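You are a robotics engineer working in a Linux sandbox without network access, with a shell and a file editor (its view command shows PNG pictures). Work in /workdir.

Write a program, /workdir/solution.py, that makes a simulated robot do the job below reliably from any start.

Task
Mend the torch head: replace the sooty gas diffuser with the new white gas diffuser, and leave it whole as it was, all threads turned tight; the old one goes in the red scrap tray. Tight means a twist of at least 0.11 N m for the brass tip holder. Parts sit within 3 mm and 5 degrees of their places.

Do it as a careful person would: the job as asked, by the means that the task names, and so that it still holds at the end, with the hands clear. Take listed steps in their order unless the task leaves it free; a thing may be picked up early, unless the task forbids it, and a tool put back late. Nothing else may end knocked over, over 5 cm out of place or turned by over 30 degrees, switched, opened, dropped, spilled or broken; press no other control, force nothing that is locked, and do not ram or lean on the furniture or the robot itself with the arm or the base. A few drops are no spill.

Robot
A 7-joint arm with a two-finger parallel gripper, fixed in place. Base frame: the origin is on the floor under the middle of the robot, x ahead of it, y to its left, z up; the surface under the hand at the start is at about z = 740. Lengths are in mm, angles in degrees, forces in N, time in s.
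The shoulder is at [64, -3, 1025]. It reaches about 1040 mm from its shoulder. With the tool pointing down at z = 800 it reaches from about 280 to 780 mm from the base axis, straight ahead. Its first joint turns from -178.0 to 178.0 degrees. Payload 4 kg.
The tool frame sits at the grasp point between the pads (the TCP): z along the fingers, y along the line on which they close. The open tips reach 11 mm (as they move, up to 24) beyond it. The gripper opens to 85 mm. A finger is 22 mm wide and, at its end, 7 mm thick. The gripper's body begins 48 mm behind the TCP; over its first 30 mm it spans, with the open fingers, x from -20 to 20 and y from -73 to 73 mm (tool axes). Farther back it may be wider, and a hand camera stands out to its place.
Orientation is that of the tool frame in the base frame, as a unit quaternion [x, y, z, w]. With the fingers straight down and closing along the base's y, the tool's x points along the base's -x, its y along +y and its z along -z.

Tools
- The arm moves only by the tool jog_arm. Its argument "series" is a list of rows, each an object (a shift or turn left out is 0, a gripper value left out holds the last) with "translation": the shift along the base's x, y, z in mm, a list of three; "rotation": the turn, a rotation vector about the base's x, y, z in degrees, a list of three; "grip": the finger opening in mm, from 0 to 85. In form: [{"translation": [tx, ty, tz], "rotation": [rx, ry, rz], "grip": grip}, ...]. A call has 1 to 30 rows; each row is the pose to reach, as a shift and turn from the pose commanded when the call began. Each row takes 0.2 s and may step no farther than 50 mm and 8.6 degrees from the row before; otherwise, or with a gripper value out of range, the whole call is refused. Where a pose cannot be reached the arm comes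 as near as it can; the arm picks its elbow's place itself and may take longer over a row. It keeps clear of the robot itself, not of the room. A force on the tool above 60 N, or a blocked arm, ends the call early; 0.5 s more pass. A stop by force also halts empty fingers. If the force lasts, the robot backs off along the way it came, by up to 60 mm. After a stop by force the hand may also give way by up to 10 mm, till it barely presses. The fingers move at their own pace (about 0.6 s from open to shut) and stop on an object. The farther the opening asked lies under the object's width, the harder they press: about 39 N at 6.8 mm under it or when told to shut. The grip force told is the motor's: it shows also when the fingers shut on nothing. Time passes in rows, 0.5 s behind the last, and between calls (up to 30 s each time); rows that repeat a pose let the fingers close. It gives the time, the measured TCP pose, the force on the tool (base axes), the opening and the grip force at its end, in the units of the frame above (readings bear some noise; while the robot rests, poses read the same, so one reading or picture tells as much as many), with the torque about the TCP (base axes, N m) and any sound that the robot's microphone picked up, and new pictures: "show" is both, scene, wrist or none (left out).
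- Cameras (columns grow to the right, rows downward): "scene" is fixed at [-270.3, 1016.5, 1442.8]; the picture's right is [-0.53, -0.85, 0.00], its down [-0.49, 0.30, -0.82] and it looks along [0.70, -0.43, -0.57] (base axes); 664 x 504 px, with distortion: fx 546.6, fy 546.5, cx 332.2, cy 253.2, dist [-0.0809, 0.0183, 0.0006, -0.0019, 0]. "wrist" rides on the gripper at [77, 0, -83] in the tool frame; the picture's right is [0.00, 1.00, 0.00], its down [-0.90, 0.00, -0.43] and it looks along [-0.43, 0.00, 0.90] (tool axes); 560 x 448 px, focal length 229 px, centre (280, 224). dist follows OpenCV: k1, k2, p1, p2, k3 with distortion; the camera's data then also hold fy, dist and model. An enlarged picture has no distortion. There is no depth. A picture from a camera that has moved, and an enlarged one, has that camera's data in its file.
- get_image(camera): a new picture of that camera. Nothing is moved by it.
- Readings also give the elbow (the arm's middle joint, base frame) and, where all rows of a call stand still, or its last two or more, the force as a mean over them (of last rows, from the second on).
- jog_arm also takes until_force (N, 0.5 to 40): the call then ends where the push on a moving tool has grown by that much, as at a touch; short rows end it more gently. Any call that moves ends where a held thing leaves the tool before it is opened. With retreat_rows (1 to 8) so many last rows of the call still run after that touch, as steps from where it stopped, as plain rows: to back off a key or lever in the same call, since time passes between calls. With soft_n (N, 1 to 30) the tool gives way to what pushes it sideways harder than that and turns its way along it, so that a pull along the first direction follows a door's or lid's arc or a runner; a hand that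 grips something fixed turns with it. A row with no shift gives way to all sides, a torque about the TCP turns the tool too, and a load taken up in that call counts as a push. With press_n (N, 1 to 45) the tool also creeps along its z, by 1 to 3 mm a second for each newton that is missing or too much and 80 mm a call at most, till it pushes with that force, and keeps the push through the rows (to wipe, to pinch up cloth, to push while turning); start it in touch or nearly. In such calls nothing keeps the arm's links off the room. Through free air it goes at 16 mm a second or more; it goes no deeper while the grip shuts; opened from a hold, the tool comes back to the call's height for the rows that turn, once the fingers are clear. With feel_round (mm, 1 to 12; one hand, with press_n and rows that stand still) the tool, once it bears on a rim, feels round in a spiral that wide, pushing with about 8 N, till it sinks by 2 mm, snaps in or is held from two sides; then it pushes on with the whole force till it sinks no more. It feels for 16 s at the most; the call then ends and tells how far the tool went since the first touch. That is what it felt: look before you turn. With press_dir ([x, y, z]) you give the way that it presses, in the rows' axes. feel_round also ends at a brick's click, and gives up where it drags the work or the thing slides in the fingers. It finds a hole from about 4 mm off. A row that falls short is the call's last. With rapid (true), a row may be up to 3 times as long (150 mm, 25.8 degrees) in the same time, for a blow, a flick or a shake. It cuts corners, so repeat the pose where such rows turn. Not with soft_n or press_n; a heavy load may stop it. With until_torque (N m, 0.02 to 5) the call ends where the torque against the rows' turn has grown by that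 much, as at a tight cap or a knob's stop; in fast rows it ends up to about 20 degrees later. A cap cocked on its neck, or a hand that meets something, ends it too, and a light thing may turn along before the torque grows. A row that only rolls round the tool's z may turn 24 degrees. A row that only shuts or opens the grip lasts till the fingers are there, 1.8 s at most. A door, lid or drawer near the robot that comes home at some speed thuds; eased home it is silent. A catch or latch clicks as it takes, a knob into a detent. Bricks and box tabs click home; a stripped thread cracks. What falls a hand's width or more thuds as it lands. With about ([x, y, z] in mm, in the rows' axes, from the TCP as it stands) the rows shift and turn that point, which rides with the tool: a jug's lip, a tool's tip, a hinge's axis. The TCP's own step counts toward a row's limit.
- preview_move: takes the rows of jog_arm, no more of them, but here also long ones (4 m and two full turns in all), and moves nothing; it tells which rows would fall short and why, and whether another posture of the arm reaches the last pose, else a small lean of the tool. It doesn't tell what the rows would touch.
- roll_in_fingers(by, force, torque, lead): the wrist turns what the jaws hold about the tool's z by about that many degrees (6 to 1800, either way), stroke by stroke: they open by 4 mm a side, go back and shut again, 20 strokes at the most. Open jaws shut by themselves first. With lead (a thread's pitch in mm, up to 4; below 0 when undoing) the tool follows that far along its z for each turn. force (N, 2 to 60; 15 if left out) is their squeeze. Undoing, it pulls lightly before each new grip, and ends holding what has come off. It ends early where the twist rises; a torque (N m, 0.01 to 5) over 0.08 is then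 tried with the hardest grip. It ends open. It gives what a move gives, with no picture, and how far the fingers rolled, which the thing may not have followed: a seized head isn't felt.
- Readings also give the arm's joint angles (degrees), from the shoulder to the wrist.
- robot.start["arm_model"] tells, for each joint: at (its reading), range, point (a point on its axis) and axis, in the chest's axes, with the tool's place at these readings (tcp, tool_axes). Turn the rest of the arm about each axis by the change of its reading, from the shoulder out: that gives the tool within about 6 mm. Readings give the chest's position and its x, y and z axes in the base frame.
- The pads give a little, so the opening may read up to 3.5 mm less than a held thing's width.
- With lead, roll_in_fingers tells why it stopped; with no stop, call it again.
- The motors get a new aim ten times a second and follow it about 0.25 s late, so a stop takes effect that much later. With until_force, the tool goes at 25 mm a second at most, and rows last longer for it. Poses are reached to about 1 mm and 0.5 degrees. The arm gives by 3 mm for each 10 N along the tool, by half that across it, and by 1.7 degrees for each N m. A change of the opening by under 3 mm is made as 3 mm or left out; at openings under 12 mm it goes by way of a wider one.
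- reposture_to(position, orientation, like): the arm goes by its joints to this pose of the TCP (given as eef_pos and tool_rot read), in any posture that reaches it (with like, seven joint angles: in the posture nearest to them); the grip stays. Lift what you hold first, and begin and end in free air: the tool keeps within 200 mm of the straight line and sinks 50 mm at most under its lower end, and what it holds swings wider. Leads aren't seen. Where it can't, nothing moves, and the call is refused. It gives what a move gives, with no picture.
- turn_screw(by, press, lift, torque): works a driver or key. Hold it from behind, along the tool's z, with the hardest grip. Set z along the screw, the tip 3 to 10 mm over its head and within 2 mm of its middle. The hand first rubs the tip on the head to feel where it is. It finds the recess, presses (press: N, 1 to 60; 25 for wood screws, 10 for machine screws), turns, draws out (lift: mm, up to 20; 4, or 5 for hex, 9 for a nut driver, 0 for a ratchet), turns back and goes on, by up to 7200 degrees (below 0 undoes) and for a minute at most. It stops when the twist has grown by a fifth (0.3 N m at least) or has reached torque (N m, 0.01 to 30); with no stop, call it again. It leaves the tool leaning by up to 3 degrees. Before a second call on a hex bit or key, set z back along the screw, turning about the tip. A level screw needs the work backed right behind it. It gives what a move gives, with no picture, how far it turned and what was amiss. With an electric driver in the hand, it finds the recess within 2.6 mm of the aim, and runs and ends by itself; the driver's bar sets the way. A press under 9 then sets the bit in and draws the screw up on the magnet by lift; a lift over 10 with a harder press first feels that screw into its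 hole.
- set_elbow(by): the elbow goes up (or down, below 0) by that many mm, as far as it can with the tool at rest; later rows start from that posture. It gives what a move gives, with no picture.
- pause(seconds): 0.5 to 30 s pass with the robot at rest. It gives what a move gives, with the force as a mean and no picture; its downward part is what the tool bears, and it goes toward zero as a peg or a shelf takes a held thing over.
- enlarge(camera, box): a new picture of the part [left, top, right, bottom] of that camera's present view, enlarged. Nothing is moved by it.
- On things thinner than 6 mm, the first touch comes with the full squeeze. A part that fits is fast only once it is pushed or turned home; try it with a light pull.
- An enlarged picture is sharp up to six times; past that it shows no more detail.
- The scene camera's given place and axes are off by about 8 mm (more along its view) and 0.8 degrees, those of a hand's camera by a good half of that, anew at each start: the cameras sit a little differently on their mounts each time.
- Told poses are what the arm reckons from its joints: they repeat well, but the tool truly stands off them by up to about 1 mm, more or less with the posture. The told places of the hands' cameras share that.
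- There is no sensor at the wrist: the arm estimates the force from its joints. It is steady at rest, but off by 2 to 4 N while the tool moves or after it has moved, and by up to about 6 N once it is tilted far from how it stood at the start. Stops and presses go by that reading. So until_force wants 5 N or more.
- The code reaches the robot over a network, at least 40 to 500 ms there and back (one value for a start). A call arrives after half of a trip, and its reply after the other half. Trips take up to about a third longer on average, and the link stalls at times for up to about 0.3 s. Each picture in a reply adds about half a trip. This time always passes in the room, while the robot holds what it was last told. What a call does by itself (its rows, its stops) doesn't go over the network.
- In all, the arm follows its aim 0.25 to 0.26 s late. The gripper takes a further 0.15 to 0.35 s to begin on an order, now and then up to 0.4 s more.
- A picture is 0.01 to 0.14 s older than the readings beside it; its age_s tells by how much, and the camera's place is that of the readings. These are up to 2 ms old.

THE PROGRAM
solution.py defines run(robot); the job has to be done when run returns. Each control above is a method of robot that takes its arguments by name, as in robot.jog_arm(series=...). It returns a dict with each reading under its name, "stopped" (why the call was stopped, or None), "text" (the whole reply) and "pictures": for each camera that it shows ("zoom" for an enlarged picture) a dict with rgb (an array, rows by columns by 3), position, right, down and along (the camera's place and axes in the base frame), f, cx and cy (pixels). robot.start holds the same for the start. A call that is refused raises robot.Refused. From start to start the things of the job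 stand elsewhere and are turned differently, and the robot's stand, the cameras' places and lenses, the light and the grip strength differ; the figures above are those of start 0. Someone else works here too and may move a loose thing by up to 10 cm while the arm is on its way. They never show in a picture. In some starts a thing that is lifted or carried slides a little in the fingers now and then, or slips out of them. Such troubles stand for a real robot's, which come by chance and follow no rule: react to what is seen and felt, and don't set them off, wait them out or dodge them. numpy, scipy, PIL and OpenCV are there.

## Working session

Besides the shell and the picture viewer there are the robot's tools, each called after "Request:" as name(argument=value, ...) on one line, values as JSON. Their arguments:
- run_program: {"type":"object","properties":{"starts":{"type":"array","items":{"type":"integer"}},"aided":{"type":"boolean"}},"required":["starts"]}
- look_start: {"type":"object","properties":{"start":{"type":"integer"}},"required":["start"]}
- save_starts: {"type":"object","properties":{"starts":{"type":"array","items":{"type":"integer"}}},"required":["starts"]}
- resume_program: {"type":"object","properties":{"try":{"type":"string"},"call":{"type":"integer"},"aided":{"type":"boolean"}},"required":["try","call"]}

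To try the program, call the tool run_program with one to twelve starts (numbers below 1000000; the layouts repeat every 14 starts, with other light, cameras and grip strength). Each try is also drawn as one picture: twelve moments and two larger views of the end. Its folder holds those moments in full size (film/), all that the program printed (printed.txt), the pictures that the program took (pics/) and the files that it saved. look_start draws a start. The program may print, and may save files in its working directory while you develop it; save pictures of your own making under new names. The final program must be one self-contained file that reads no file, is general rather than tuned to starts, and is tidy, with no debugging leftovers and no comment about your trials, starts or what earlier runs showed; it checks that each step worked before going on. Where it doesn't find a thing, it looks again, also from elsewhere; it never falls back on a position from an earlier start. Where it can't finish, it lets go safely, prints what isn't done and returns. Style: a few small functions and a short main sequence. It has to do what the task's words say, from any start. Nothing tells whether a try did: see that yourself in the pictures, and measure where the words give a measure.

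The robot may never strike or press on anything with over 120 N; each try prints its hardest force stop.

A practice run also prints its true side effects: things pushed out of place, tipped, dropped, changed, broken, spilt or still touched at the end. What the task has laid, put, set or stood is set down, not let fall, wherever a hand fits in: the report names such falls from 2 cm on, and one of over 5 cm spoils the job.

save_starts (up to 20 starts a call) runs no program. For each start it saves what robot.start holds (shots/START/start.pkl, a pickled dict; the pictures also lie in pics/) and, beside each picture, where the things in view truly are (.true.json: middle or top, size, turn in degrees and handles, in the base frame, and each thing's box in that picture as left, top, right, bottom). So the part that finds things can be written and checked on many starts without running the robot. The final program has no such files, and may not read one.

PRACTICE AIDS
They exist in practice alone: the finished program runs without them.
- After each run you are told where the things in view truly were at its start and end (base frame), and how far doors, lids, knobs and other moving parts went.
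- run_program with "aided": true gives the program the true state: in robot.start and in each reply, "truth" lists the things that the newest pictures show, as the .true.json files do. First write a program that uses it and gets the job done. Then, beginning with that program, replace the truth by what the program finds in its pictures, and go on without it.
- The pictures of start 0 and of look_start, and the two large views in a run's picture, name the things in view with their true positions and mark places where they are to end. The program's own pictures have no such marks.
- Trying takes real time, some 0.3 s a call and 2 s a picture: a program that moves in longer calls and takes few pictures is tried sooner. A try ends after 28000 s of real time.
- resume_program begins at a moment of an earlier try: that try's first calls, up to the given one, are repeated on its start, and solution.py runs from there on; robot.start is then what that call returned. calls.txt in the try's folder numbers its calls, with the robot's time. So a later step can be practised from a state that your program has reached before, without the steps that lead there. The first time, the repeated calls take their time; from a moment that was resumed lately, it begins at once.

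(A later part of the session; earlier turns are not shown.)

```bash
cd /workdir && wc -l core.py && cat core.py
```

```text
815 core.py
"""Mend the torch head: exchange its sooty gas diffuser for the new white one.

All parts are round. Each is spotted by its colour, located by fitting its outline to an
enlarged wrist picture, and looked at again before every grasp and after every release.
Lengths are in mm, angles in degrees, forces in N.
"""
from collections import namedtuple

import cv2
import numpy as np
from scipy.optimize import least_squares, minimize
from scipy.spatial.transform import Rotation as Rot

X, Y, UP = np.eye(3)

# Colours, as lower and upper bounds on log(R/B), log(R/G) and log brightness against the bench.
BLUE = (-9, -9, -9), (0.2, 0.2, 9)
RED = (1.0, 0.85, -9), (9, 9, 9)
COPPER = (0.62, -9, -9), (9, 0.85, 9)
CHALK = (0.22, -9, 0.05), (0.62, 0.5, 9)
SOOT = (0.3, -9, -9), (0.9, 0.6, -0.6)

# profile: the corners (radius, height) of the section; seat: height of the foot over the bench
# when fitted; proud: how far it stands over that before it is pushed or screwed home;
# hold: height of the finger tips over the foot.
Part = namedtuple("Part", "name colour radius length seat proud hold profile")
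BEAD = (6.3, 1.1), (7.3, 0), (9.15, 0), (9.9, 1), (9.9, 21), (9.15, 22), (7.3, 22), (6.3, 20.9)
WHITE = Part("white diffuser", CHALK, 9.9, 22, 82, 0, 4.5, BEAD)
SOOTY = Part("sooty diffuser", SOOT, 9.9, 22, 82, 0, 4.5, BEAD)
HOLDER = Part("tip holder", COPPER, 8.7, 44, 104, 5, 3.5,
              ((8.7, 0.45), (8.7, 19.1), (5.05, 19.1), (5.05, 35.5), (2.9, 44), (0.6, 44)))
NOZZLE = Part("nozzle", COPPER, 13.7, 80, 70, 6, 28.5,
              ((13.7, 0.5), (13.7, 58), (9.5, 80), (7.9, 80)))
MOUTH = (9.47, 80), (7.88, 80)                 # the rim of the nozzle
STUD_TOP, PITCH = 113, 1.25                    # the stud that takes the holder
TRAY_RIM, TRAY_FLOOR = 25, 4
BENCH_Z = 740                                  # rough; measured on the nozzle
TIPS = np.array([[-11, 0, 23.5], [11, 0, 23.5]])   # corners of the finger tips, tool frame
WRIST, REACH = 310, (290, 715)                 # wrist behind the TCP, and from the shoulder
TORQUE = 0.2                                   # N m, well over the 0.11 that counts as tight
GOOD_FIT = 0.42
TRIES = 10

# lean: at the grasp; end_lean: when setting down; next_lean: at the grasp after that;
# hang: height of the TCP over the part's underside when setting down.
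Grasp = namedtuple("Grasp", "tcp yaw lean end_lean next_lean hang")


class Place(namedtuple("Place", "part foot axis")):
    """Where a part is."""

    @property
    def middle(self):
        return self.foot + self.axis * self.part.length / 2

    @property
    def upright(self):
        return self.axis[2] > 0.7


class Slipped(Exception):
    """The part left the fingers."""


class Stuck(Exception):
    """The job cannot go on."""


# ---------------------------------------------------------------- geometry

def unit(v):
    return v / np.linalg.norm(v, axis=-1, keepdims=True)


def wrap(angle):
    return (angle + 180) % 360 - 180


def bearing(v):
    return np.degrees(np.arctan2(v[..., 1], v[..., 0]))


def heading(angle):
    return np.array([np.cos(np.radians(angle)), np.sin(np.radians(angle)), 0])


def apart(a, b):
    """Distance as seen from above."""
    return np.linalg.norm((a - b)[..., :2], axis=-1)


def level(points, z):
    return points * [1, 1, 0] + z * UP


def attitude(yaw, lean):
    """Fingers down, the camera towards the yaw, the fingers leaning towards the camera's side."""
    return Rot.from_euler("ZY", [yaw + 180, lean + 180], degrees=True)


def outline(profile, foot, axis, eye):
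    """Points and tangents on the edges that a round part shows to an eye."""
    u = unit(np.cross(axis, np.cross(eye - foot + [1e-3, 2e-3, 0], axis)))
    v = np.cross(axis, u)
    out, over = (eye - foot) @ u, (eye - foot) @ axis
    faces = np.diff(profile, axis=0)
    points, tangents = [], []
    for i, (r, h) in enumerate(profile):
        beside = unit(faces[max(i - 1, 0):i + 1])
        if len(beside) == 2 and beside[0] @ beside[1] > 0.9:
            continue
        phi = np.linspace(0, 2 * np.pi, int(12 + 4 * r), endpoint=False)[:, None] + 0.05
        phi = phi[(beside[:, 1] * (out * np.cos(phi) - r) > beside[:, 0] * (over - h)).any(1)]
        points.append(foot + h * axis + r * (np.cos(phi) * u + np.sin(phi) * v))
        tangents.append(np.cos(phi) * v - np.sin(phi) * u)
    for (r, h), (dr, dh) in zip(profile, faces):
        if dh > 3 and abs(r + dr * (over - h) / dh) < out:
            phi = np.arccos((r + dr * (over - h) / dh) / out)
            t = (np.arange(dh // 1.5)[:, None] + 0.5) / (dh // 1.5)
            for radial in (np.cos(phi) * u + np.sin(phi) * v, np.cos(phi) * u - np.sin(phi) * v):
                points.append(foot + (h + dh * t) * axis + (r + dr * t) * radial)
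                tangents.append(np.tile(dh * axis + dr * radial, (len(t), 1)))
    return np.vstack(points), unit(np.vstack(tangents))


def hand_points(opening):
    """Points on the surface of the hand and its camera, in the tool frame."""
    pad = opening / 2
    slabs = [(11, pad, 23.5), (11, pad + 7, 23.5), (11, pad + 7, 5), (13, pad + 20, -20),
             (20, 50, -40), (20, 68, -60), (20, 25, -50)]
    points = [(i * x, j * y, z) for x, y, z in slabs for i in (-1, 0, 1) for j in (-1, 1)]
    points += [(x, y, -80) for x in (65, 92) for y in (-45, -22, 0, 22, 45)]
    points += [44 * heading(a) - z * UP for a in range(0, 360, 45) for z in (80, 120, 160, 210)]
    return np.array(points)


# ---------------------------------------------------------------- pictures

def sample(image, pixels):
    """Values of an image at an array of pixels; zero outside it."""
    values = cv2.remap(image, pixels.reshape(-1, pixels.shape[-2], 2).astype(np.float32), None,
                       cv2.INTER_LINEAR)
    return values.reshape(pixels.shape[:-1] + image.shape[2:])


def blur(image, sigma):
    return cv2.GaussianBlur(image.astype(np.float32), (0, 0), sigma)


class Lens:
    """A pinhole camera; mount corrects its told place (mm) and axes (degrees)."""

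    def __init__(self, picture, mount):
        told = np.array([picture["right"], picture["down"], picture["along"]], float)
        self.axes = Rot.from_rotvec(mount[3:], degrees=True).as_matrix().T @ told
        self.eye = picture["position"] + mount[:3] @ told
        self.f = picture["f"]
        self.centre = np.array([picture["cx"], picture["cy"]]) - 0.5

    def project(self, points):
        local = (points - self.eye) @ self.axes.T
        return self.centre + self.f * local[..., :2] / np.maximum(local[..., 2:], 1)

    def at_height(self, pixels, z):
        rays = (pixels - self.centre) / self.f @ self.axes[:2] + self.axes[2]
        return self.eye + rays * (z - self.eye[2]) / np.minimum(rays[..., 2:], -0.05)

    def scale(self, points):
        """Pixels per mm."""
        return self.f / np.maximum((points - self.eye) @ self.axes[2], 1)

    def contour(self, profile, foot, axis):
        """Pixels and normals of a round part's outline."""
        points, tangents = outline(profile, foot, axis, self.eye)
        pixels = self.project(points)
        return pixels, unit(self.project(points + 0.01 * tangents) - pixels)[:, ::-1] * [-1, 1]


class View(Lens):
    """A picture, with its colours measured against those of the bench (tint)."""

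    def __init__(self, picture, mount, tint=None):
        super().__init__(picture, mount)
        self.picture, self.rgb, self.tensors = picture, np.asarray(picture["rgb"]), {}
        if picture.get("dist") is not None:
            matrix = np.array([[self.f, 0, self.centre[0]], [0, self.f, self.centre[1]], UP])
            self.rgb = cv2.undistort(self.rgb, matrix, np.array(picture["dist"], float))
        r, g, b = np.log(blur(self.rgb, 0.8) + 8).transpose(2, 0, 1)
        self.tones = np.dstack([r - b, r - g, (r + g + b) / 3])
        if tint is None:
            tint = np.median(self.tones[r - b < min(np.percentile(r - b, 1) + 0.25, -0.08)], axis=0)
        self.tint = tint

    def mask(self, colour):
        return cv2.inRange(self.tones - self.tint, *colour) // 255

    def spots(self, colour, size, z, near=None):
        """Places at height z where a patch of this colour and size stands out, likeliest first."""
        scale = self.scale(self.at_height(self.centre, z))
        mask = self.mask(colour)
        score = blur(mask, 0.25 * size * scale) - blur(mask, size * scale)
        peak = score == cv2.dilate(score, np.ones((int(size * scale) | 1,) * 2))
        peak &= score > 0.03
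        score = (score * (0.1 + blur(self.mask(BLUE), (0.5 * size + 15) * scale)))[peak]
        spots = self.at_height(np.argwhere(peak)[:, ::-1], z)
        if near is not None:
            score = score / (1 + (apart(spots, near) / 70) ** 2)
        return spots[np.argsort(-score)]

    def edges(self, pixels, normals, sigma):
        """How well the picture's edges bear out an outline, from 0 to 1."""
        sigma = round(max(sigma, 0.8), 1)
        if sigma not in self.tensors:
            smooth = blur(np.sqrt(self.rgb + 4.0), sigma)
            gx, gy = (cv2.Sobel(smooth, -1, *d, scale=sigma / 8) for d in ((1, 0), (0, 1)))
            self.tensors[sigma] = np.dstack([(a * b).sum(2) for a, b in ((gx, gx), (gx, gy), (gy, gy))])
        xx, xy, yy = np.moveaxis(sample(self.tensors[sigma], pixels), -1, 0)
        nx, ny = normals.T
        across = xx * nx * nx + 2 * xy * nx * ny + yy * ny * ny
        strength = np.maximum(np.sqrt(abs(across)) - np.sqrt(abs(xx + yy - across)), 0)
        return (strength / (strength + 0.4)).mean(-1)

    def silhouette(self, place):
        mask = np.zeros(self.rgb.shape[:2], np.uint8)
        profile = place.part.profile
        for face in zip(profile, profile[1:]):
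            if face[1][1] - face[0][1] > 3:
                ends = ((0, face[0][1]), *face, (0, face[1][1]))
                pixels = self.contour(ends, place.foot, place.axis)[0]
                cv2.fillConvexPoly(mask, cv2.convexHull(pixels.round().astype(np.int32)), 1)
        return mask


def slide(view, place, reach):
    """Slide a part sideways, up to reach, to where its outline fits best: (fit, place)."""
    scale = view.scale(place.middle)
    steps = np.arange(-reach, reach + 0.1, 1.0) * scale
    shifts = np.stack(np.meshgrid(steps, steps), -1).reshape(-1, 1, 2)
    pixels, normals = view.contour(place.part.profile, place.foot, place.axis)
    fits = view.edges(pixels + shifts, normals, 0.7 * scale)
    middle = view.at_height(view.project(place.middle) + shifts[fits.argmax(), 0], place.middle[2])
    return fits.max(), place._replace(foot=place.foot + middle - place.middle)


def settle(view, place, shifts, tilts=()):
    """Refine a place along the given shifts of the foot and tilts of the axis: (fit, place)."""
    moves = np.array([[*s, 0, 0, 0] for s in shifts] + [[0, 0, 0, *t] for t in tilts])
    scale = view.scale(place.middle)

    def moved(x):
        return Place(place.part, place.foot + x @ moves[:, :3], unit(place.axis + x @ moves[:, 3:]))

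    def misfit(x, sigma):
        return 0.002 * x @ x - view.edges(*view.contour(place.part.profile, *moved(x)[1:]), sigma * scale)

    x = np.zeros(len(moves))
    for sigma in (0.6, 0.3, 0.15):
        simplex = np.vstack([x, x + 2 * sigma * np.eye(len(x))])
        best = minimize(misfit, x, (sigma,), "Nelder-Mead",
                        options=dict(initial_simplex=simplex, xatol=0.03, fatol=1e-3))
        x = best.x
    return -best.fun, moved(x)


def credible(view, fit, place):
    """Does the picture show this part there, by outline and by colour?"""
    inside = view.silhouette(place) > 0
    return fit > GOOD_FIT and inside.any() and view.mask(place.part.colour)[inside].mean() > 0.15


def fit_loose(view, guesses, reach):
    """The place near the guessed ones, or a little higher, where the picture shows the part; or None."""
    found = []
    for _, place in sorted((slide(view, g, reach) for g in guesses), key=lambda s: -s[0])[:3]:
        nearer = 4 * unit(view.eye - place.middle)
        tilts = [] if place.upright else [np.cross(UP, place.axis) * 2 / place.part.length]
        fit, seen = settle(view, place, [X, Y, nearer], tilts)
        rise = seen.foot[2] - place.foot[2]
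        if credible(view, fit, seen) and rise > -12:
            found.append((fit, seen._replace(foot=seen.foot - (rise < 3) * rise * nearer / nearer[2])))
    return max(found, key=lambda f: f[0])[1] if found else None


def resting_places(view, part, spot, bench):
    """The ways in which a part seen at a spot may rest on the bench."""
    ways = [(UP, part.length / 2)] + [(heading(a), part.radius) for a in range(0, 360, 10)]
    return [Place(part, view.at_height(view.project(spot), bench + height) - axis * part.length / 2, axis)
            for axis, height in ways]


def fit_tray(view, bench):
    """The middle of the red tray's floor and the bearing of its long side, or None."""
    mask = cv2.morphologyEx(view.mask(RED), cv2.MORPH_CLOSE, np.ones((5, 5)))
    for border in cv2.findContours(mask, cv2.RETR_EXTERNAL, cv2.CHAIN_APPROX_SIMPLE)[0]:
        rim = view.at_height(border[:, 0], bench + TRAY_RIM)[:, :2]
        middle, sides, angle = cv2.minAreaRect(rim.astype(np.float32))
        if 65 < min(sides) < 105 and 90 < max(sides) < 135:
            return np.array([*middle, bench + TRAY_FLOOR]), angle + 90 * (sides[1] > sides[0])
    return None


def solve_mount(sightings, foot):
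    """The camera's mounting error and the nozzle's foot, from sightings of its mouth."""
    def errors(x):
        mouth, rows = x[6:] + NOZZLE.length * UP, [x[:3] / 6, x[3:6] / 0.5, (x[6:] - foot) / 20]
        for picture, pixel, distance in sightings:
            lens = Lens(picture, x[:6])
            rows.append((lens.project(mouth) - pixel) / lens.scale(mouth) / 0.1)
            rows.append([np.linalg.norm(mouth - lens.eye) - distance])
        return np.concatenate(rows)

    best = least_squares(errors, np.r_[np.zeros(6), foot], loss="soft_l1")
    return best.x[:6], best.x[6:], np.median(abs(best.fun))


class Ground:
    """The clear bench, as a picture from above shows it."""

    def __init__(self, view):
        self.view, self.clear = view, view.mask(BLUE)

    def remove(self, place):
        self.clear |= cv2.dilate(self.view.silhouette(place), np.ones((7, 7)))

    def room(self, spots):
        """How far the bench is clear around spots on it."""
        framed = np.pad(self.clear[1:-1, 1:-1], 1)
        pixels = sample(cv2.distanceTransform(framed, cv2.DIST_L2, 5), self.view.project(spots))
        return pixels / self.view.scale(spots)


# ---------------------------------------------------------------- the arm

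class Arm:
    """Moves, grips and wrist pictures. Any call raises Slipped once a held part is gone."""

    def __init__(self, robot):
        self.robot, self.held = robot, None
        self.mount, self.tint = np.zeros(6), None
        self.read(robot.start)
< truncated lines 343-500 >
...find_torch(self):
        """Find the nozzle, and sight it from all sides to fix both its place and the camera's."""
        place = self.search(NOZZLE, None, NOZZLE.seat + 40,
                            lambda view, spot: [Place(NOZZLE, spot - 40 * UP, UP)])
        foot, sightings = place.foot, []
        for turn, lean, aim in ((0, 0, (0, 0, 110)), (-120, 0, (0, 0, 100)), (-90, 25, (0, 0, 60)),
                                (-60, 0, (0, 0, 35)), (0, 0, (60, 70, 60)), (0, 0, (60, -70, 60)),
                                (90, 25, (0, 0, 60)), (120, 0, (0, 0, 35))):
            yaw, mouth = self.arm.outward(foot) + turn, foot + NOZZLE.length * UP
            self.arm.move(mouth - attitude(yaw, lean).apply(aim), yaw, lean)
            view = self.arm.zoom(mouth - 15 * UP, 36)
            rim = Place(NOZZLE._replace(profile=MOUTH, length=2 * NOZZLE.length), foot, UP)
            rim, depth = slide(view, rim, 14)[1], (mouth - view.eye) / 20
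            fit, rim = max((settle(view, rim._replace(foot=rim.foot + k * depth), [X, Y, depth])
                            for k in (-1, 0, 1)), key=lambda s: s[0])
            if fit > GOOD_FIT:
                sightings.append((view.picture, view.project(rim.middle), np.linalg.norm(rim.middle - view.eye)))
                self.arm.mount, foot, error = solve_mount(sightings, place.foot)
        if len(sightings) < 5 or error > 1.5:
            raise Stuck("the sightings of the nozzle do not agree")
        self.bench = foot[2] - NOZZLE.seat
        self.torch = level(foot, self.bench)
        self.places = {p: Place(p, self.torch + p.seat * UP, UP) for p in (NOZZLE, HOLDER, SOOTY)}

    def find_tray(self):
        for lead in self.leads(self.tray and self.tray[0], RED, 90, TRAY_RIM):
            self.tray = fit_tray(self.survey(lead), self.bench)
            if self.tray:
                return
        raise Stuck("the scrap tray is nowhere to be seen")

    def find_all(self):
        self.find_torch()
        self.find_tray()
        self.locate(WHITE)
        self.survey(self.torch)

    def inspect_torch(self, part):
        """The place of a part on the torch head, or None if it is not on it."""
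        seat = Place(part, self.torch + part.seat * UP, UP)
        for turn in (0, 70):
            yaw = self.arm.outward(self.torch) + turn
            self.travel(seat.middle + 75 * UP, yaw)
            view = self.arm.zoom(seat.middle + 8 * UP, part.length * 0.35 + 22)
            heights = [seat.foot + h * UP for h in np.arange(-2, 40)]
            foot = max(heights, key=lambda f: view.edges(*view.contour(part.profile, f, UP), 0.7 * view.scale(f)))
            fit, place = settle(view, seat._replace(foot=foot), [UP], [X / part.length, Y / part.length])
            if credible(view, fit, place):
                return place
        return None

    def locate(self, part):
        last = self.places.get(part)
        place = last and apart(last.foot, self.torch) < 40 and self.inspect_torch(part)
        self.places[part] = place or self.search(part, last and last.middle, part.radius,
                                                 lambda view, spot: resting_places(view, part, spot, self.bench))
        return self.places[part]

    def on_torch(self, place):
        return apart(place.foot, self.torch) < 5 and place.foot[2] > self.bench + 50

    def off_torch(self, place):
        return not self.on_torch(place)

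    def seated(self, place):
        return (self.on_torch(place) and abs(place.foot[2] - self.bench - place.part.seat) < 2.2
                and apart(place.middle, self.torch) < 2.3 and (self.tight or place.part != HOLDER))

    def in_tray(self, place):
        self.tray = fit_tray(self.ground.view, self.bench) or self.tray
        offset = Rot.from_euler("z", -self.tray[1], degrees=True).apply(place.middle - self.tray[0])
        return (abs(offset) < [48, 36, 20]).all()

    # ---- choosing how to hold and where to put

    def awkwardness(self, part, tcps, yaw, lean):
        """For each TCP, how badly the hand would fit there among the things and within reach."""
        rot = attitude(yaw, lean)
        points = tcps[:, None] + rot.apply(hand_points(2 * part.radius + 14))
        crowding = np.clip(1 - self.ground.room(level(points, self.bench)) / 10, 0, 1)
        cost = (crowding * np.exp((self.bench - points[..., 2]) / 35)).sum(1) / 3
        posts = [(p.foot, p.part.length) for p in self.places.values() if p.upright and p.part != part]
        for foot, length in [(self.torch, STUD_TOP), *posts]:
            cost += 3 * ((apart(points, foot) < 28) & (points[..., 2] < foot[2] + length + 10)).sum(1)
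        for tcp in (tcps, level(tcps, self.safe_height() + 30)):
            span = np.linalg.norm(tcp - rot.apply(WRIST * UP) - self.arm.shoulder, axis=1)
            cost += 100 * ((span < REACH[0]) | (span > REACH[1]))
        turn = abs(wrap(yaw - self.arm.outward(tcps)))
        return cost + (turn / 180) ** 2 + 100 * (turn > 160 - abs(lean))

    def choose_grasp(self, place):
        """The least awkward grasp; one that leaves the part upright in an upright hand if it can be."""
        if place.upright:
            options = [(yaw, lean, lean, 0, lean and 3 + lean / 20)
                       for yaw in range(0, 360, 15) for lean in (0, 20, 35, 50)]
        else:
            top = bearing(place.axis)
            options = [(top + 180, 55, -35, 0, 0), (top, -35, 55, 0, 0)]
            options += [(yaw, lean, lean, later, 2.5 + abs(lean) / 20)
                        for yaw, later in ((top + 180, 55), (top, -35)) for lean in (0, 25, -25, 45)]
        ranked = []
        for yaw, lean, end_lean, next_lean, cost in options:
            grasp = grasp_on(place, Grasp(None, yaw, lean, end_lean, next_lean, None))
            cost += self.awkwardness(place.part, grasp.tcp[None], yaw, lean)[0]
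            cost += 4 * sum(abs(wrap(yaw - b.yaw)) < 25 and lean == b.lean for b in self.bumps)
            ranked.append((cost, grasp))
        cost, grasp = min(ranked, key=lambda r: r[0])
        if cost > 100:
            raise Stuck(f"the {place.part.name} is out of reach")
        return grasp

    def choose_spot(self, part):
        """A roomy spot nearby, and a yaw, to set the held part down and to take it up again."""
        steps = np.arange(-300, 301, 20)
        spots = level(self.arm.pos, self.bench) + [x * X + y * Y for x in steps for y in steps]
        room = self.ground.room(spots)
        spots, room = spots[room > 30], room[room > 30]
        if not len(spots):
            raise Stuck("there is no room on the bench")
        base = apart(spots, self.arm.pos) / 150 + np.maximum(75 - room, 0) / 10
        base += np.maximum(130 - apart(spots, self.torch), 0) / 20
        base += np.maximum(apart(spots, self.arm.shoulder) - 570, 0) / 20
        tcps, yaws = spots + self.grasp.hang * UP, range(0, 360, 20)
        cost = [base + sum(self.awkwardness(part, tcps, yaw, lean)
                           for lean in {self.grasp.end_lean, self.grasp.next_lean}) for yaw in yaws]
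        i, j = np.unravel_index(np.argmin(cost), np.shape(cost))
        return tcps[j], yaws[i]

    # ---- taking and releasing

    def close_on(self, part, grasp):
        self.arm.grip(0)
        if not self.arm.grips(part):
            self.arm.grip(2 * part.radius + 14)
            return False
        self.arm.held, self.grasp = part, grasp
        del self.places[part]
        self.arm.shift(12 * UP, step=4)
        return True

    def take_from_torch(self, place):
        part, yaw = place.part, self.arm.outward(self.torch)
        grasp = grasp_on(place._replace(axis=UP), Grasp(None, yaw, 0, 0, 0, None))
        self.travel(grasp.tcp, yaw)
        self.arm.grip(2 * part.radius + 14)
        if self.arm.shift(grasp.tcp - self.arm.pos, until_force=8):
            return False
        if part == HOLDER:
            self.tight = False
            if not any("come off" in self.arm.roll(-1800, 2 * TORQUE) for _ in range(4)):
                return False
        return self.close_on(part, grasp)

    def take_from_bench(self, place):
        part = place.part
        self.ground.remove(place)
        grasp = self.choose_grasp(place)
        stand_off = grasp.tcp - attitude(grasp.yaw, grasp.lean).apply(65 * UP)
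        self.arm.grip(60)
        if not self.travel(stand_off, grasp.yaw, grasp.lean) or self.arm.shift(stand_off - self.arm.pos, until_force=8):
            self.bumps.append(grasp)
            return False
        resting = place._replace(foot=level(place.foot, self.bench + (not place.upright) * part.radius))
        seen = fit_loose(self.arm.zoom(place.middle, part.length / 2 + 20), [resting], 10)
        if not seen:
            return False
        grasp = grasp_on(seen, grasp)
        self.arm.grip(2 * part.radius + 14)
        self.arm.move(grasp.tcp - attitude(grasp.yaw, grasp.lean).apply(65 * UP), grasp.yaw, grasp.lean)
        if self.arm.shift(grasp.tcp - self.arm.pos, step=5, until_force=7):
            if np.linalg.norm(grasp.tcp - self.arm.pos) > 8:
                self.bumps.append(grasp)
                return False
        return self.close_on(part, grasp)

    def release(self):
        part, self.arm.held = self.arm.held, None
        self.lost_hold(part)
        self.arm.grip(2 * part.radius + 14)
        self.rise()

    def lost_hold(self, part):
        self.places[part] = Place(part, level(self.arm.pos, self.bench), UP)

    # ---- what is done with a held part

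    def park(self):
        """Set the part down on the bench."""
        for _ in range(3):
            tcp, yaw = self.choose_spot(self.arm.held)
            if self.travel(tcp, yaw, self.grasp.end_lean) and abs(self.lower(tcp[2])) < 19:
                return self.release()
            self.rise()
            self.ground = Ground(self.arm.look())
        raise Stuck(f"the {self.arm.held.name} cannot be set down")

    def scrap(self):
        """Set the part down in the tray, looking on the way whether that is still there."""
        for _ in range(4):
            middle, angle = self.tray
            yaw = self.arm.outward(middle)
            self.travel(middle, yaw + wrap(2 * (angle + 90 - yaw)) / 2)
            view = self.arm.look()
            tray = fit_tray(view, self.bench)
            if tray and apart(tray[0], self.arm.pos) < 8:
                if abs(self.lower(middle[2] + self.grasp.hang)) < 15:
                    return self.release()
            spots = view.spots(RED, 90, middle[2])
            self.tray = tray or (spots[0] if len(spots) else middle, angle)
        self.ground = Ground(view)
        self.park()
        self.find_tray()

    def caught(self):
        """Does the torch head keep the held part from moving sideways?"""
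        before, way = self.arm.pos, self.arm.rot.apply(6 * Y)
        self.arm.shift(way, step=2)
        moved = apart(self.arm.pos, before)
        self.arm.shift(-way, step=2)
        return moved < 4

    def feel_on(self):
        """Lower the part over the torch head, feeling for the way if it snags; tells whether it went on."""
        part = self.arm.held
        due = self.bench + part.seat + part.proud + self.grasp.hang
        self.travel(self.torch, self.arm.outward(self.torch))
        for _ in range(4):
            self.arm.shift((due - 15 - self.arm.pos[2]) * UP, step=4, until_force=6)
            if self.arm.pos[2] < due + 11 and (part != HOLDER or self.caught()):
                return True
            if not self.arm.jog([{}, {}], press_n=8, feel_round=5):
                self.arm.jog([{}] * 5, soft_n=1)
        return False

    def slip_on(self):
        if not self.feel_on():
            return self.park()
        self.release()

    def push_on(self):
        if not self.feel_on():
            return self.park()
        self.arm.shift(-35 * UP, step=2, until_force=22)
        self.arm.move(level(self.torch, self.arm.pos[2]), self.arm.yaw)
        self.release()

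    def screw_on(self):
        if not self.feel_on():
            return self.park()
        self.arm.held = None
        self.lost_hold(HOLDER)
        self.arm.roll(120, TORQUE)
        self.arm.move(self.torch + (HOLDER.seat + HOLDER.proud + self.grasp.hang) * UP, self.arm.yaw)
        for _ in range(4):
            stopped = self.arm.roll(1800, TORQUE)
            if stopped:
                break
        self.tight = "torque asked for" in stopped

    def bring(self, part, deliver, arrived):
        """Take a part and deliver it, again and again until it is seen to have arrived."""
        self.bumps = []
        for _ in range(TRIES):
            place = self.locate(part)
            if arrived(place):
                return
            try:
                if (self.take_from_torch if self.on_torch(place) else self.take_from_bench)(place):
                    ready = self.grasp.lean == self.grasp.next_lean == 0
                    (deliver if ready else self.park)()
            except Slipped:
                self.lost_hold(part)
                self.robot.pause(seconds=3)
        raise Stuck(f"the {part.name} would not go where it belongs")

    def clear_hand(self):
        try:
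            if self.arm.held:
                self.park()
        except Slipped:
            pass
        except Stuck:
            self.lower(self.bench + self.grasp.hang)
            self.release()
        self.arm.shift(max(self.bench + 260 - self.arm.pos[2], 0) * UP)


def grasp_on(place, grasp):
    """Complete a grasp: the TCP that has the finger tips low on the part, yet clear of the bench."""
    rot, part = attitude(grasp.yaw, grasp.lean), place.part
    tips = rot.apply(TIPS)
    along = part.hold - min(tips @ place.axis)
    if place.upright:
        return grasp._replace(tcp=place.foot + along * UP - level(rot.apply(15 * UP), 0), hang=along)
    over = 2.5 - min(tips @ UP)
    tcp = place.foot + along * place.axis + (over - part.radius) * UP
    return grasp._replace(tcp=tcp, hang=over if grasp.end_lean == grasp.lean else along)


def run(robot):
    job = Job(robot)
    steps = [
        ("find the torch, the tray and the white diffuser", job.find_all),
        ("pull off the nozzle", lambda: job.bring(NOZZLE, job.park, job.off_torch)),
        ("unscrew the tip holder", lambda: job.bring(HOLDER, job.park, job.off_torch)),
        ("put the sooty diffuser in the tray", lambda: job.bring(SOOTY, job.scrap, job.in_tray)),
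        ("fit the white diffuser", lambda: job.bring(WHITE, job.slip_on, job.seated)),
        ("screw the tip holder tight", lambda: job.bring(HOLDER, job.screw_on, job.seated)),
        ("push the nozzle home", lambda: job.bring(NOZZLE, job.push_on, job.seated)),
    ]
    try:
        while steps:
            steps[0][1]()
            steps.pop(0)
        print("The torch head is mended.")
    except (Stuck, robot.Refused) as why:
        print(f"Stopped: {why}. Not done: {'; '.join(name for name, _ in steps)}.")
    job.clear_hand()
```

```bash
cd /workdir && cat dev.py drops.py ed.py lg.sh dv.py; ls; ls runs 2>/dev/null | tail -30
```

```text
# ======================= development harness =======================
import pickle, traceback, time as _time
_core_run = run
LOG, TXT, TRUTH = [], [], {}
NAMES = {'nozzle': 'copper gas nozzle', 'tip holder': 'brass tip holder', 'white diffuser': 'white gas diffuser', 'sooty diffuser': 'sooty gas diffuser'}
STATE = dict(job=None, n=0, clock=0)
def note(*a, loud=False):
    t = ' '.join(str(x) for x in a); TXT.append(t)
    if loud: print(t[:200])
SKIP = ('clock', 'eef_pos', 'tool_rot', 'contact_force', 'wrist_torque', 'gripper_width', 'gripper_force', 'elbow', 'chest', 'joint', 'mean force', 'truth')
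class Spy:
    def __init__(s, robot): s.robot = robot; s.start = robot.start; s.Refused = robot.Refused; s.keep('start', robot.start)
    def keep(s, name, r):
        job = STATE['job']
        for t in r.get('truth') or []:
            if 'centre' in t: TRUTH[t['name']] = t
        for k, p in (r.get('pictures') or {}).items():
            p = dict(p); p['rgb'] = cv2.imencode('.png', p['rgb'])[1]
            LOG.append(dict(n=STATE['n'], cam=k, pic=p, truth=r.get('truth'), who=[f.name for f in traceback.extract_stack()[-8:-2]],
                            mount=None if job is None else job.arm.mount.copy(), tint=None if job is None else job.arm.tint, bench=None if job is None else job.bench))
    def raw(s, name, **k):
        r = getattr(s.robot, name)(**k); STATE['n'] += 1
        ex = [l[:110] for l in r['text'].split('\n') if l and not l.startswith(SKIP)]
        who = '/'.join(f.name for f in traceback.extract_stack()[-7:-2] if f.name not in ('call', 'jog', '<lambda>', 'w', 'run', 'bring'))
        if 'eef_pos' in r and name not in ('get_image', 'enlarge'):
            R = Rot.from_quat(r['tool_rot']); STATE['clock'] = r['clock']
            note('%3d %6.1f %4d' % (STATE['n'], r['clock'], _time.time() - T0), who, len(k.get('series', [])), r['eef_pos'], 'yaw %.0f lean %.0f' % (wrap(bearing(R.apply(Y)) + 90), np.degrees(np.arcsin(R.apply(X)[2]))),
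                 'F', r['contact_force'], 'w', r['gripper_width'], 'J', np.round(r['joint angles']).astype(int).tolist(), ex or '')
        else: note('%3d' % STATE['n'], who, name, 'pic', len(LOG))
        s.keep(name, r); return r
    def __getattr__(s, name):
        def call(**k):
            r = s.raw(name, **k)
            return inject(s, name, k, r) or r
        return call
def inject(spy, name, k, r): return None
def _wrap(owner, name, after):
    f = getattr(owner, name) if owner else globals()[name]
    def w(*a, **k):
        out = f(*a, **k); after(out, *a); return out
    if owner: setattr(owner, name, w)
    else: globals()[name] = w
def _pl(p):
    if not p: return str(p)
    t = TRUTH.get(NAMES[p.part.name]); s = '%s %s ax %s' % (p.part.name, p.middle.round(1), p.axis.round(2))
    return s + (' err %s tilt %s' % ((p.middle - t['centre']).round(1), t['tilt']) if t else '')
_wrap(Job, '__init__', lambda o, j, r: STATE.update(job=j))
_wrap(Job, 'locate', lambda o, j, p: note('  LOCATE %d' % STATE['n'], _pl(o), loud=LOUD))
_wrap(None, 'credible', lambda o, v, fit, p: note('     cred', o, 'fit %.2f col %.2f' % (fit, v.mask(p.part.colour)[v.silhouette(p) > 0].mean() if v.silhouette(p).any() else 0), _pl(p)))
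_wrap(None, 'fit_loose', lambda o, *a: note('   loose', _pl(o)))
_wrap(None, 'fit_tray', lambda o, *a: note('   tray', o))
_wrap(None, 'solve_mount', lambda o, s, f: note('   mount', len(s), o[0].round(2), o[1].round(2), round(o[2], 2)))
_wrap(Job, 'choose_grasp', lambda o, *a: note('   grasp', o.tcp.round(0), [round(float(x)) for x in o[1:]]))
_wrap(Job, 'choose_spot', lambda o, *a: note('   spot', o[0].round(0), o[1]))
_wrap(Job, 'feel_on', lambda o, *a: note('   feel_on', o, loud=not o))
_lh = Arm.read
def _read(self, reply):
    try: return _lh(self, reply)
    except Slipped: note('  SLIP at call', STATE['n'], reply['eef_pos'], reply['gripper_width'], loud=True); raise
Arm.read = _read
LOUD = True
T0 = _time.time()
def run(robot):
    np.set_printoptions(suppress=True, linewidth=200); t0 = _time.process_time()
    try: main(Spy(robot))
    except Exception: note(traceback.format_exc()); print(traceback.format_exc()[-900:])
    finally:
        print('calls', STATE['n'], 'pics', len(LOG), 'cpu %.0f' % (_time.process_time() - t0), 'real %.0f' % (_time.time() - T0))
        pickle.dump(LOG, open('log.pkl', 'wb')); open('log.txt', 'w').write('\n'.join(TXT))
main = _core_run

# ---- staged drops, to exercise the recovery code
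LOUD = False
RNG = {}
DROPPED = {}
def inject(spy, name, k, r):
    try: return inject_(spy, name, k, r)
    except Stuck: return spy.raw('pause', seconds=0.5)
def inject_(spy, name, k, r):
    job = STATE['job']
    if job is None or not job.arm.held or name != 'jog_arm' or r['gripper_width'] < 5: return None
    who = [f.name for f in traceback.extract_stack()]
    if 'rise' not in who or 'inject_' in who[:-1]: return None
    part = job.arm.held
    if 'rng' not in RNG: RNG['rng'] = np.random.default_rng(int(abs(np.sum(spy.start['pictures']['scene']['position'])) * 100) + SEED)
    rng = RNG['rng']
    if job.grasp.next_lean or job.grasp.lean: return None
    stage = (part.name, 'park' if 'park' in who else 'other')
    if stage in DROPPED or rng.random() > SHARE: DROPPED.setdefault(stage, 0); return None
    DROPPED[stage] = 1
    arm = Arm(spy.robot); arm.read(r); held = part
    if MODE == 'lay':      # lay it down somewhere near, at any heading
        for _ in range(200):
            p = level(arm.pos, job.bench) + rng.uniform(-130, 130, 3) * [1, 1, 0]
            if job.ground.room(p[None])[0] > 25 and 380 < apart(p, arm.shoulder) < 620 and apart(p, job.torch) > 70: break
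        yaw = arm.outward(p) + rng.uniform(-150, 150)
        arm.move(level(p, arm.pos[2] + 20), yaw)
        count = 6; rows = [dict(translation=[0, 0, -8.0 * (i + 1)], rotation=(heading(yaw + 90) * 7.5 * (i + 1)).tolist()) for i in range(count)]
        arm.jog(rows + rows[-1:])
        arm.grip(50); arm.grip(0)
        rows = [dict(translation=[0, 0, 8.0 * (i + 1)], rotation=(-heading(yaw + 90) * 7.5 * (i + 1)).tolist()) for i in range(count)]
        arm.jog(rows + rows[-1:])
    else:                  # let it go where it is, a little to one side
        if rng.random() < 0.6 and 'park' not in who: arm.move(level(job.torch, arm.pos[2]), arm.yaw)
        arm.shift(heading(rng.uniform(0, 360)) * rng.uniform(1, 9)); arm.grip(50); arm.grip(0)
    note('  DROP', part.name, arm.pos, loud=False)
    return spy.raw('pause', seconds=0.5)
_wrap(Job, 'choose_grasp', lambda o, j, p: (not p.upright or o.lean) and print('  %d' % STATE['n'], p.part.name[:5], p.middle.round().astype(int), 'top %.0f' % wrap(bearing(p.axis) - j.arm.outward(p.foot)), [round(float(x)) for x in (wrap(o.yaw - j.arm.outward(o.tcp)), *o[2:5])]))
class Ed:
    def __init__(s,f='core.py'): s.f=f; s.s=open(f).read()
    def rep(s,a,b):
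        assert s.s.count(a)==1,(s.s.count(a),a)
        s.s=s.s.replace(a,b)
    def between(s,a,b,new):
        i=s.s.index(a); j=s.s.index(b,i); s.s=s.s[:i]+new+s.s[j:]
    def save(s): open(s.f,'w').write(s.s)
#!/bin/bash
# lg.sh run from to
awk -v a=$2 -v b=$3 '{ if ($1 ~ /^[0-9]+$/) n=$1; if (n>=a && n<=b) print }' runs/$1/log.txt | grep -v 'cred False' | sed 's/; the commanded.*//; s/the force on the tool changed by as much as was asked/TOUCH/; s/take_from_bench/tfb/; s/take_from_torch/tft/' | grep -v 'get_image\|loose' | cut -c1-${4:-230}
import pickle,glob,cv2,numpy as np
from mont import mont
def L(run):
    d=sorted(glob.glob('runs/%s*'%run))[0] if not run.startswith('runs') else run
    out=pickle.load(open(d+'/log.pkl','rb'))
    for e in out: e['pic']['rgb']=cv2.imdecode(e['pic']['rgb'],1)
    return out
def bgr(e): return np.ascontiguousarray(e['pic']['rgb'][...,::-1])
if __name__=='__main__':
    import sys
    l=L(sys.argv[1]); ix=[int(a) for a in sys.argv[2:]]
    mont([bgr(l[i]) for i in ix],'v/a.png',min(4,len(ix)),320 if len(ix)>2 else 448)
body.py
cal1.py
cal2.py
cal3.py
col.py
collect.py
core.py
data.py
dev.py
drops.py
dv.py
ed.py
lg.sh
lib0.py
mont.py
mounts.pkl
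mounts2.pkl
pics
prof.py
prof2.py
runs
shots
solution.py
start0
t_scene.py
v
vis.py
008_start2
009_start2
010_start0
010_start11
011_start1
011_start10
011_start12
011_start13
011_start2
011_start3
011_start4
011_start5
011_start6
011_start7
011_start8
011_start9
012_start3
013_start3
014_start3
015_start3
016_start3
017_start3
018_start8
019_start3
020_start2
020_start5
021_start11
021_start13
021_start2
021_start7
```

```bash
cd /workdir && sed -n 335,505p core.py
```

```text
    """Moves, grips and wrist pictures. Any call raises Slipped once a held part is gone."""

    def __init__(self, robot):
        self.robot, self.held = robot, None
        self.mount, self.tint = np.zeros(6), None
        self.read(robot.start)
        joints = np.array(robot.start["arm_model"]["point"])
        self.shoulder = level(joints[0], joints[1, 2]) + robot.start["chest position"]
        self.first = robot.start["pictures"]["wrist"], self.pos, self.rot

    def read(self, reply):
        self.reply, self.pos = reply, np.array(reply["eef_pos"], float)
        self.rot = Rot.from_quat(reply["tool_rot"])
        side = self.rot.apply(Y)
        self.yaw = bearing(side) + 90
        self.lean = np.degrees(np.arcsin(np.clip(self.rot.apply(X)[2], -1, 1)))
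        stopped = reply["stopped"] or ""
        if self.held and ("left the tool" in stopped or not self.grips(self.held)):
            self.held = None
            raise Slipped
        return stopped

    def grips(self, part):
        return -4.5 < self.reply["gripper_width"] - 2 * part.radius < 3

    def jog(self, rows, **options):
        return self.read(self.robot.jog_arm(series=rows, **options))

    def grip(self, opening):
        self.jog([{"grip": float(opening)}])

    def roll(self, angle, torque):
        """Turn the holder along its thread; tells why that stopped."""
        lead = float(np.copysign(PITCH, angle))
        return self.read(self.robot.roll_in_fingers(by=angle, lead=lead, force=20, torque=torque))

    def shift(self, way, step=40, **options):
        """Go straight by way; tells why that stopped early."""
        calls = int(np.linalg.norm(way) / step / 29) + 1
        count = int(np.linalg.norm(way) / step / calls) + 1
        rows = [{"translation": (way / calls * (i + 1) / count).tolist()} for i in range(count)]
        for _ in range(calls):
            stopped = self.jog(rows, **options)
            if stopped:
                return stopped
        return ""

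    def rows_to(self, pos, yaw, lean):
        """Rows to a pose, turning the way round that keeps the last joint within its range."""
        swing = wrap(bearing(pos - self.shoulder) - bearing(self.pos - self.shoulder))
        joint = self.reply["joint angles"][6] - swing
        turn = wrap(joint + yaw - self.yaw) - joint
        error = (attitude(self.yaw, self.lean) * self.rot.inv()).as_rotvec(degrees=True)
        angle = np.hypot(turn, lean - self.lean) + np.linalg.norm(error)
        count = int(max(np.linalg.norm(pos - self.pos) / 40, angle / 7.8)) + 1
        rows = []
        for f in np.arange(1, count + 1) / count:
            rot = attitude(self.yaw + f * turn, self.lean + f * (lean - self.lean))
            rot = rot * attitude(self.yaw, self.lean).inv() * Rot.from_rotvec(f * error, degrees=True)
            rows.append({"translation": (f * (pos - self.pos)).tolist(),
                         "rotation": rot.as_rotvec(degrees=True).tolist()})
        return rows

    def move(self, pos, yaw, lean=0):
        """Go through free air to a pose; tells whether it was reached."""
        for _ in range(5):
            rows = self.rows_to(pos, yaw, lean)[:21]
            stopped = self.jog(rows + rows[-1:])
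            if stopped:
                raise Stuck("the arm was stopped: " + stopped)
            askew = np.degrees((attitude(yaw, lean) * self.rot.inv()).magnitude())
            if np.linalg.norm(pos - self.pos) < 1.8 and askew < 1:
                return True
        return np.linalg.norm(pos - self.pos) < 3 and askew < 2

    def outward(self, pos):
        return bearing(pos - self.shoulder)

    def look(self):
        view = View(self.robot.get_image(camera="wrist")["pictures"]["wrist"], self.mount)
        self.tint = view.tint
        return view

    def zoom(self, point, radius):
        """An enlarged picture of what lies within radius of a point."""
        picture, pos, rot = self.first
        since = self.rot * rot.inv()
        now = {key: since.apply(picture[key]) for key in ("right", "down", "along")}
        now["position"] = self.pos + since.apply(picture["position"] - pos)
        lens = Lens({**picture, **now}, self.mount)
        size = np.array(picture["rgb"].shape[1::-1])
        box = size // 56 * int(np.clip(112 * radius * lens.scale(point) / size[1], 10, 56))
        corner = np.clip(lens.project(point) - box / 2, 0, size - box).astype(int)
        reply = self.robot.enlarge(camera="wrist", box=[*corner.tolist(), *(corner + box).tolist()])
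        return View(reply["pictures"]["zoom"], self.mount, self.tint)


# ---------------------------------------------------------------- the job

class Job:
    def __init__(self, robot):
        self.robot, self.arm = robot, Arm(robot)
        self.bench, self.torch = BENCH_Z, None
        self.ground = self.tray = self.grasp = None
        self.places, self.bumps, self.tight = {}, [], False

    # ---- getting about

    def safe_height(self):
        tops = [(p.foot + p.axis * p.part.length)[2] for p in self.places.values()]
        return max([self.bench + STUD_TOP, *tops]) + 20 + (self.grasp.hang if self.arm.held else 24)

    def rise(self):
        if self.arm.pos[2] < self.safe_height() - 3:
            self.arm.shift((self.safe_height() - self.arm.pos[2]) * UP, step=20)

    def travel(self, pos, yaw, lean=0):
        """Go over everything on the bench to a pose above pos."""
        self.rise()
        return self.arm.move(level(pos, max(pos[2], self.safe_height())), yaw, lean)

    def lower(self, z):
        """Go down gently to a touch, which is due with the TCP at z; tells how far over z it came."""
        if self.arm.pos[2] < z + 22 or not self.arm.shift((z + 20 - self.arm.pos[2]) * UP, until_force=8):
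            self.arm.shift((z - 20 - self.arm.pos[2]) * UP, step=3, until_force=6)
        return self.arm.pos[2] - z

    # ---- finding things

    def survey(self, spot):
        """Look down on a spot from high over it, leaning out if it is far."""
        yaw, far = self.arm.outward(spot), apart(spot, self.arm.shoulder) - 15
        near = np.clip(far, 300, 570)
        lean = np.degrees(np.arctan2(max(far - near, 0), 300))
        self.travel(level(self.arm.shoulder + near * heading(yaw), self.bench + 300), yaw, lean)
        self.ground = Ground(self.arm.look())
        return self.ground.view

    def leads(self, last, colour, size, height):
        """Where to look: where a thing last was, where the scene camera suggests, then all around."""
        if last is not None:
            yield last
        scene = View(self.robot.get_image(camera="scene")["pictures"]["scene"], np.zeros(6))
        spots = scene.spots(colour, size, self.bench + height)
        yield from spots[apart(spots, self.arm.shoulder) < 900][:3]
        centre = next(p for p in (last, self.torch, self.arm.first[1]) if p is not None)
        for reach in (130, 300):
            for angle in (90, -90, 0, 180, 45, -45, 135, -135):
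                spot = centre + reach * heading(self.arm.outward(centre) + angle)
                if 300 < apart(spot, self.arm.shoulder) < 850:
                    yield spot

    def search(self, part, last, height, ways):
        """Search from above for a part whose middle is about at height; ways tells how it may rest."""
        for lead in self.leads(last, part.colour, part.length, height):
            spots = self.survey(lead).spots(part.colour, part.length, self.bench + height, lead)
            for spot in spots[apart(spots, lead) < 220][:4]:
                view = self.arm.zoom(spot, part.length / 2 + 25)
                place = fit_loose(view, ways(view, spot), 8 + part.length / 6)
                if place:
                    return place
        raise Stuck(f"the {part.name} is nowhere to be seen")

    def find_torch(self):
        """Find the nozzle, and sight it from all sides to fix both its place and the camera's."""
        place = self.search(NOZZLE, None, NOZZLE.seat + 40,
                            lambda view, spot: [Place(NOZZLE, spot - 40 * UP, UP)])
        foot, sightings = place.foot, []
        for turn, lean, aim in ((0, 0, (0, 0, 110)), (-120, 0, (0, 0, 100)), (-90, 25, (0, 0, 60)),
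                                (-60, 0, (0, 0, 35)), (0, 0, (60, 70, 60)), (0, 0, (60, -70, 60)),
                                (90, 25, (0, 0, 60)), (120, 0, (0, 0, 35))):
```

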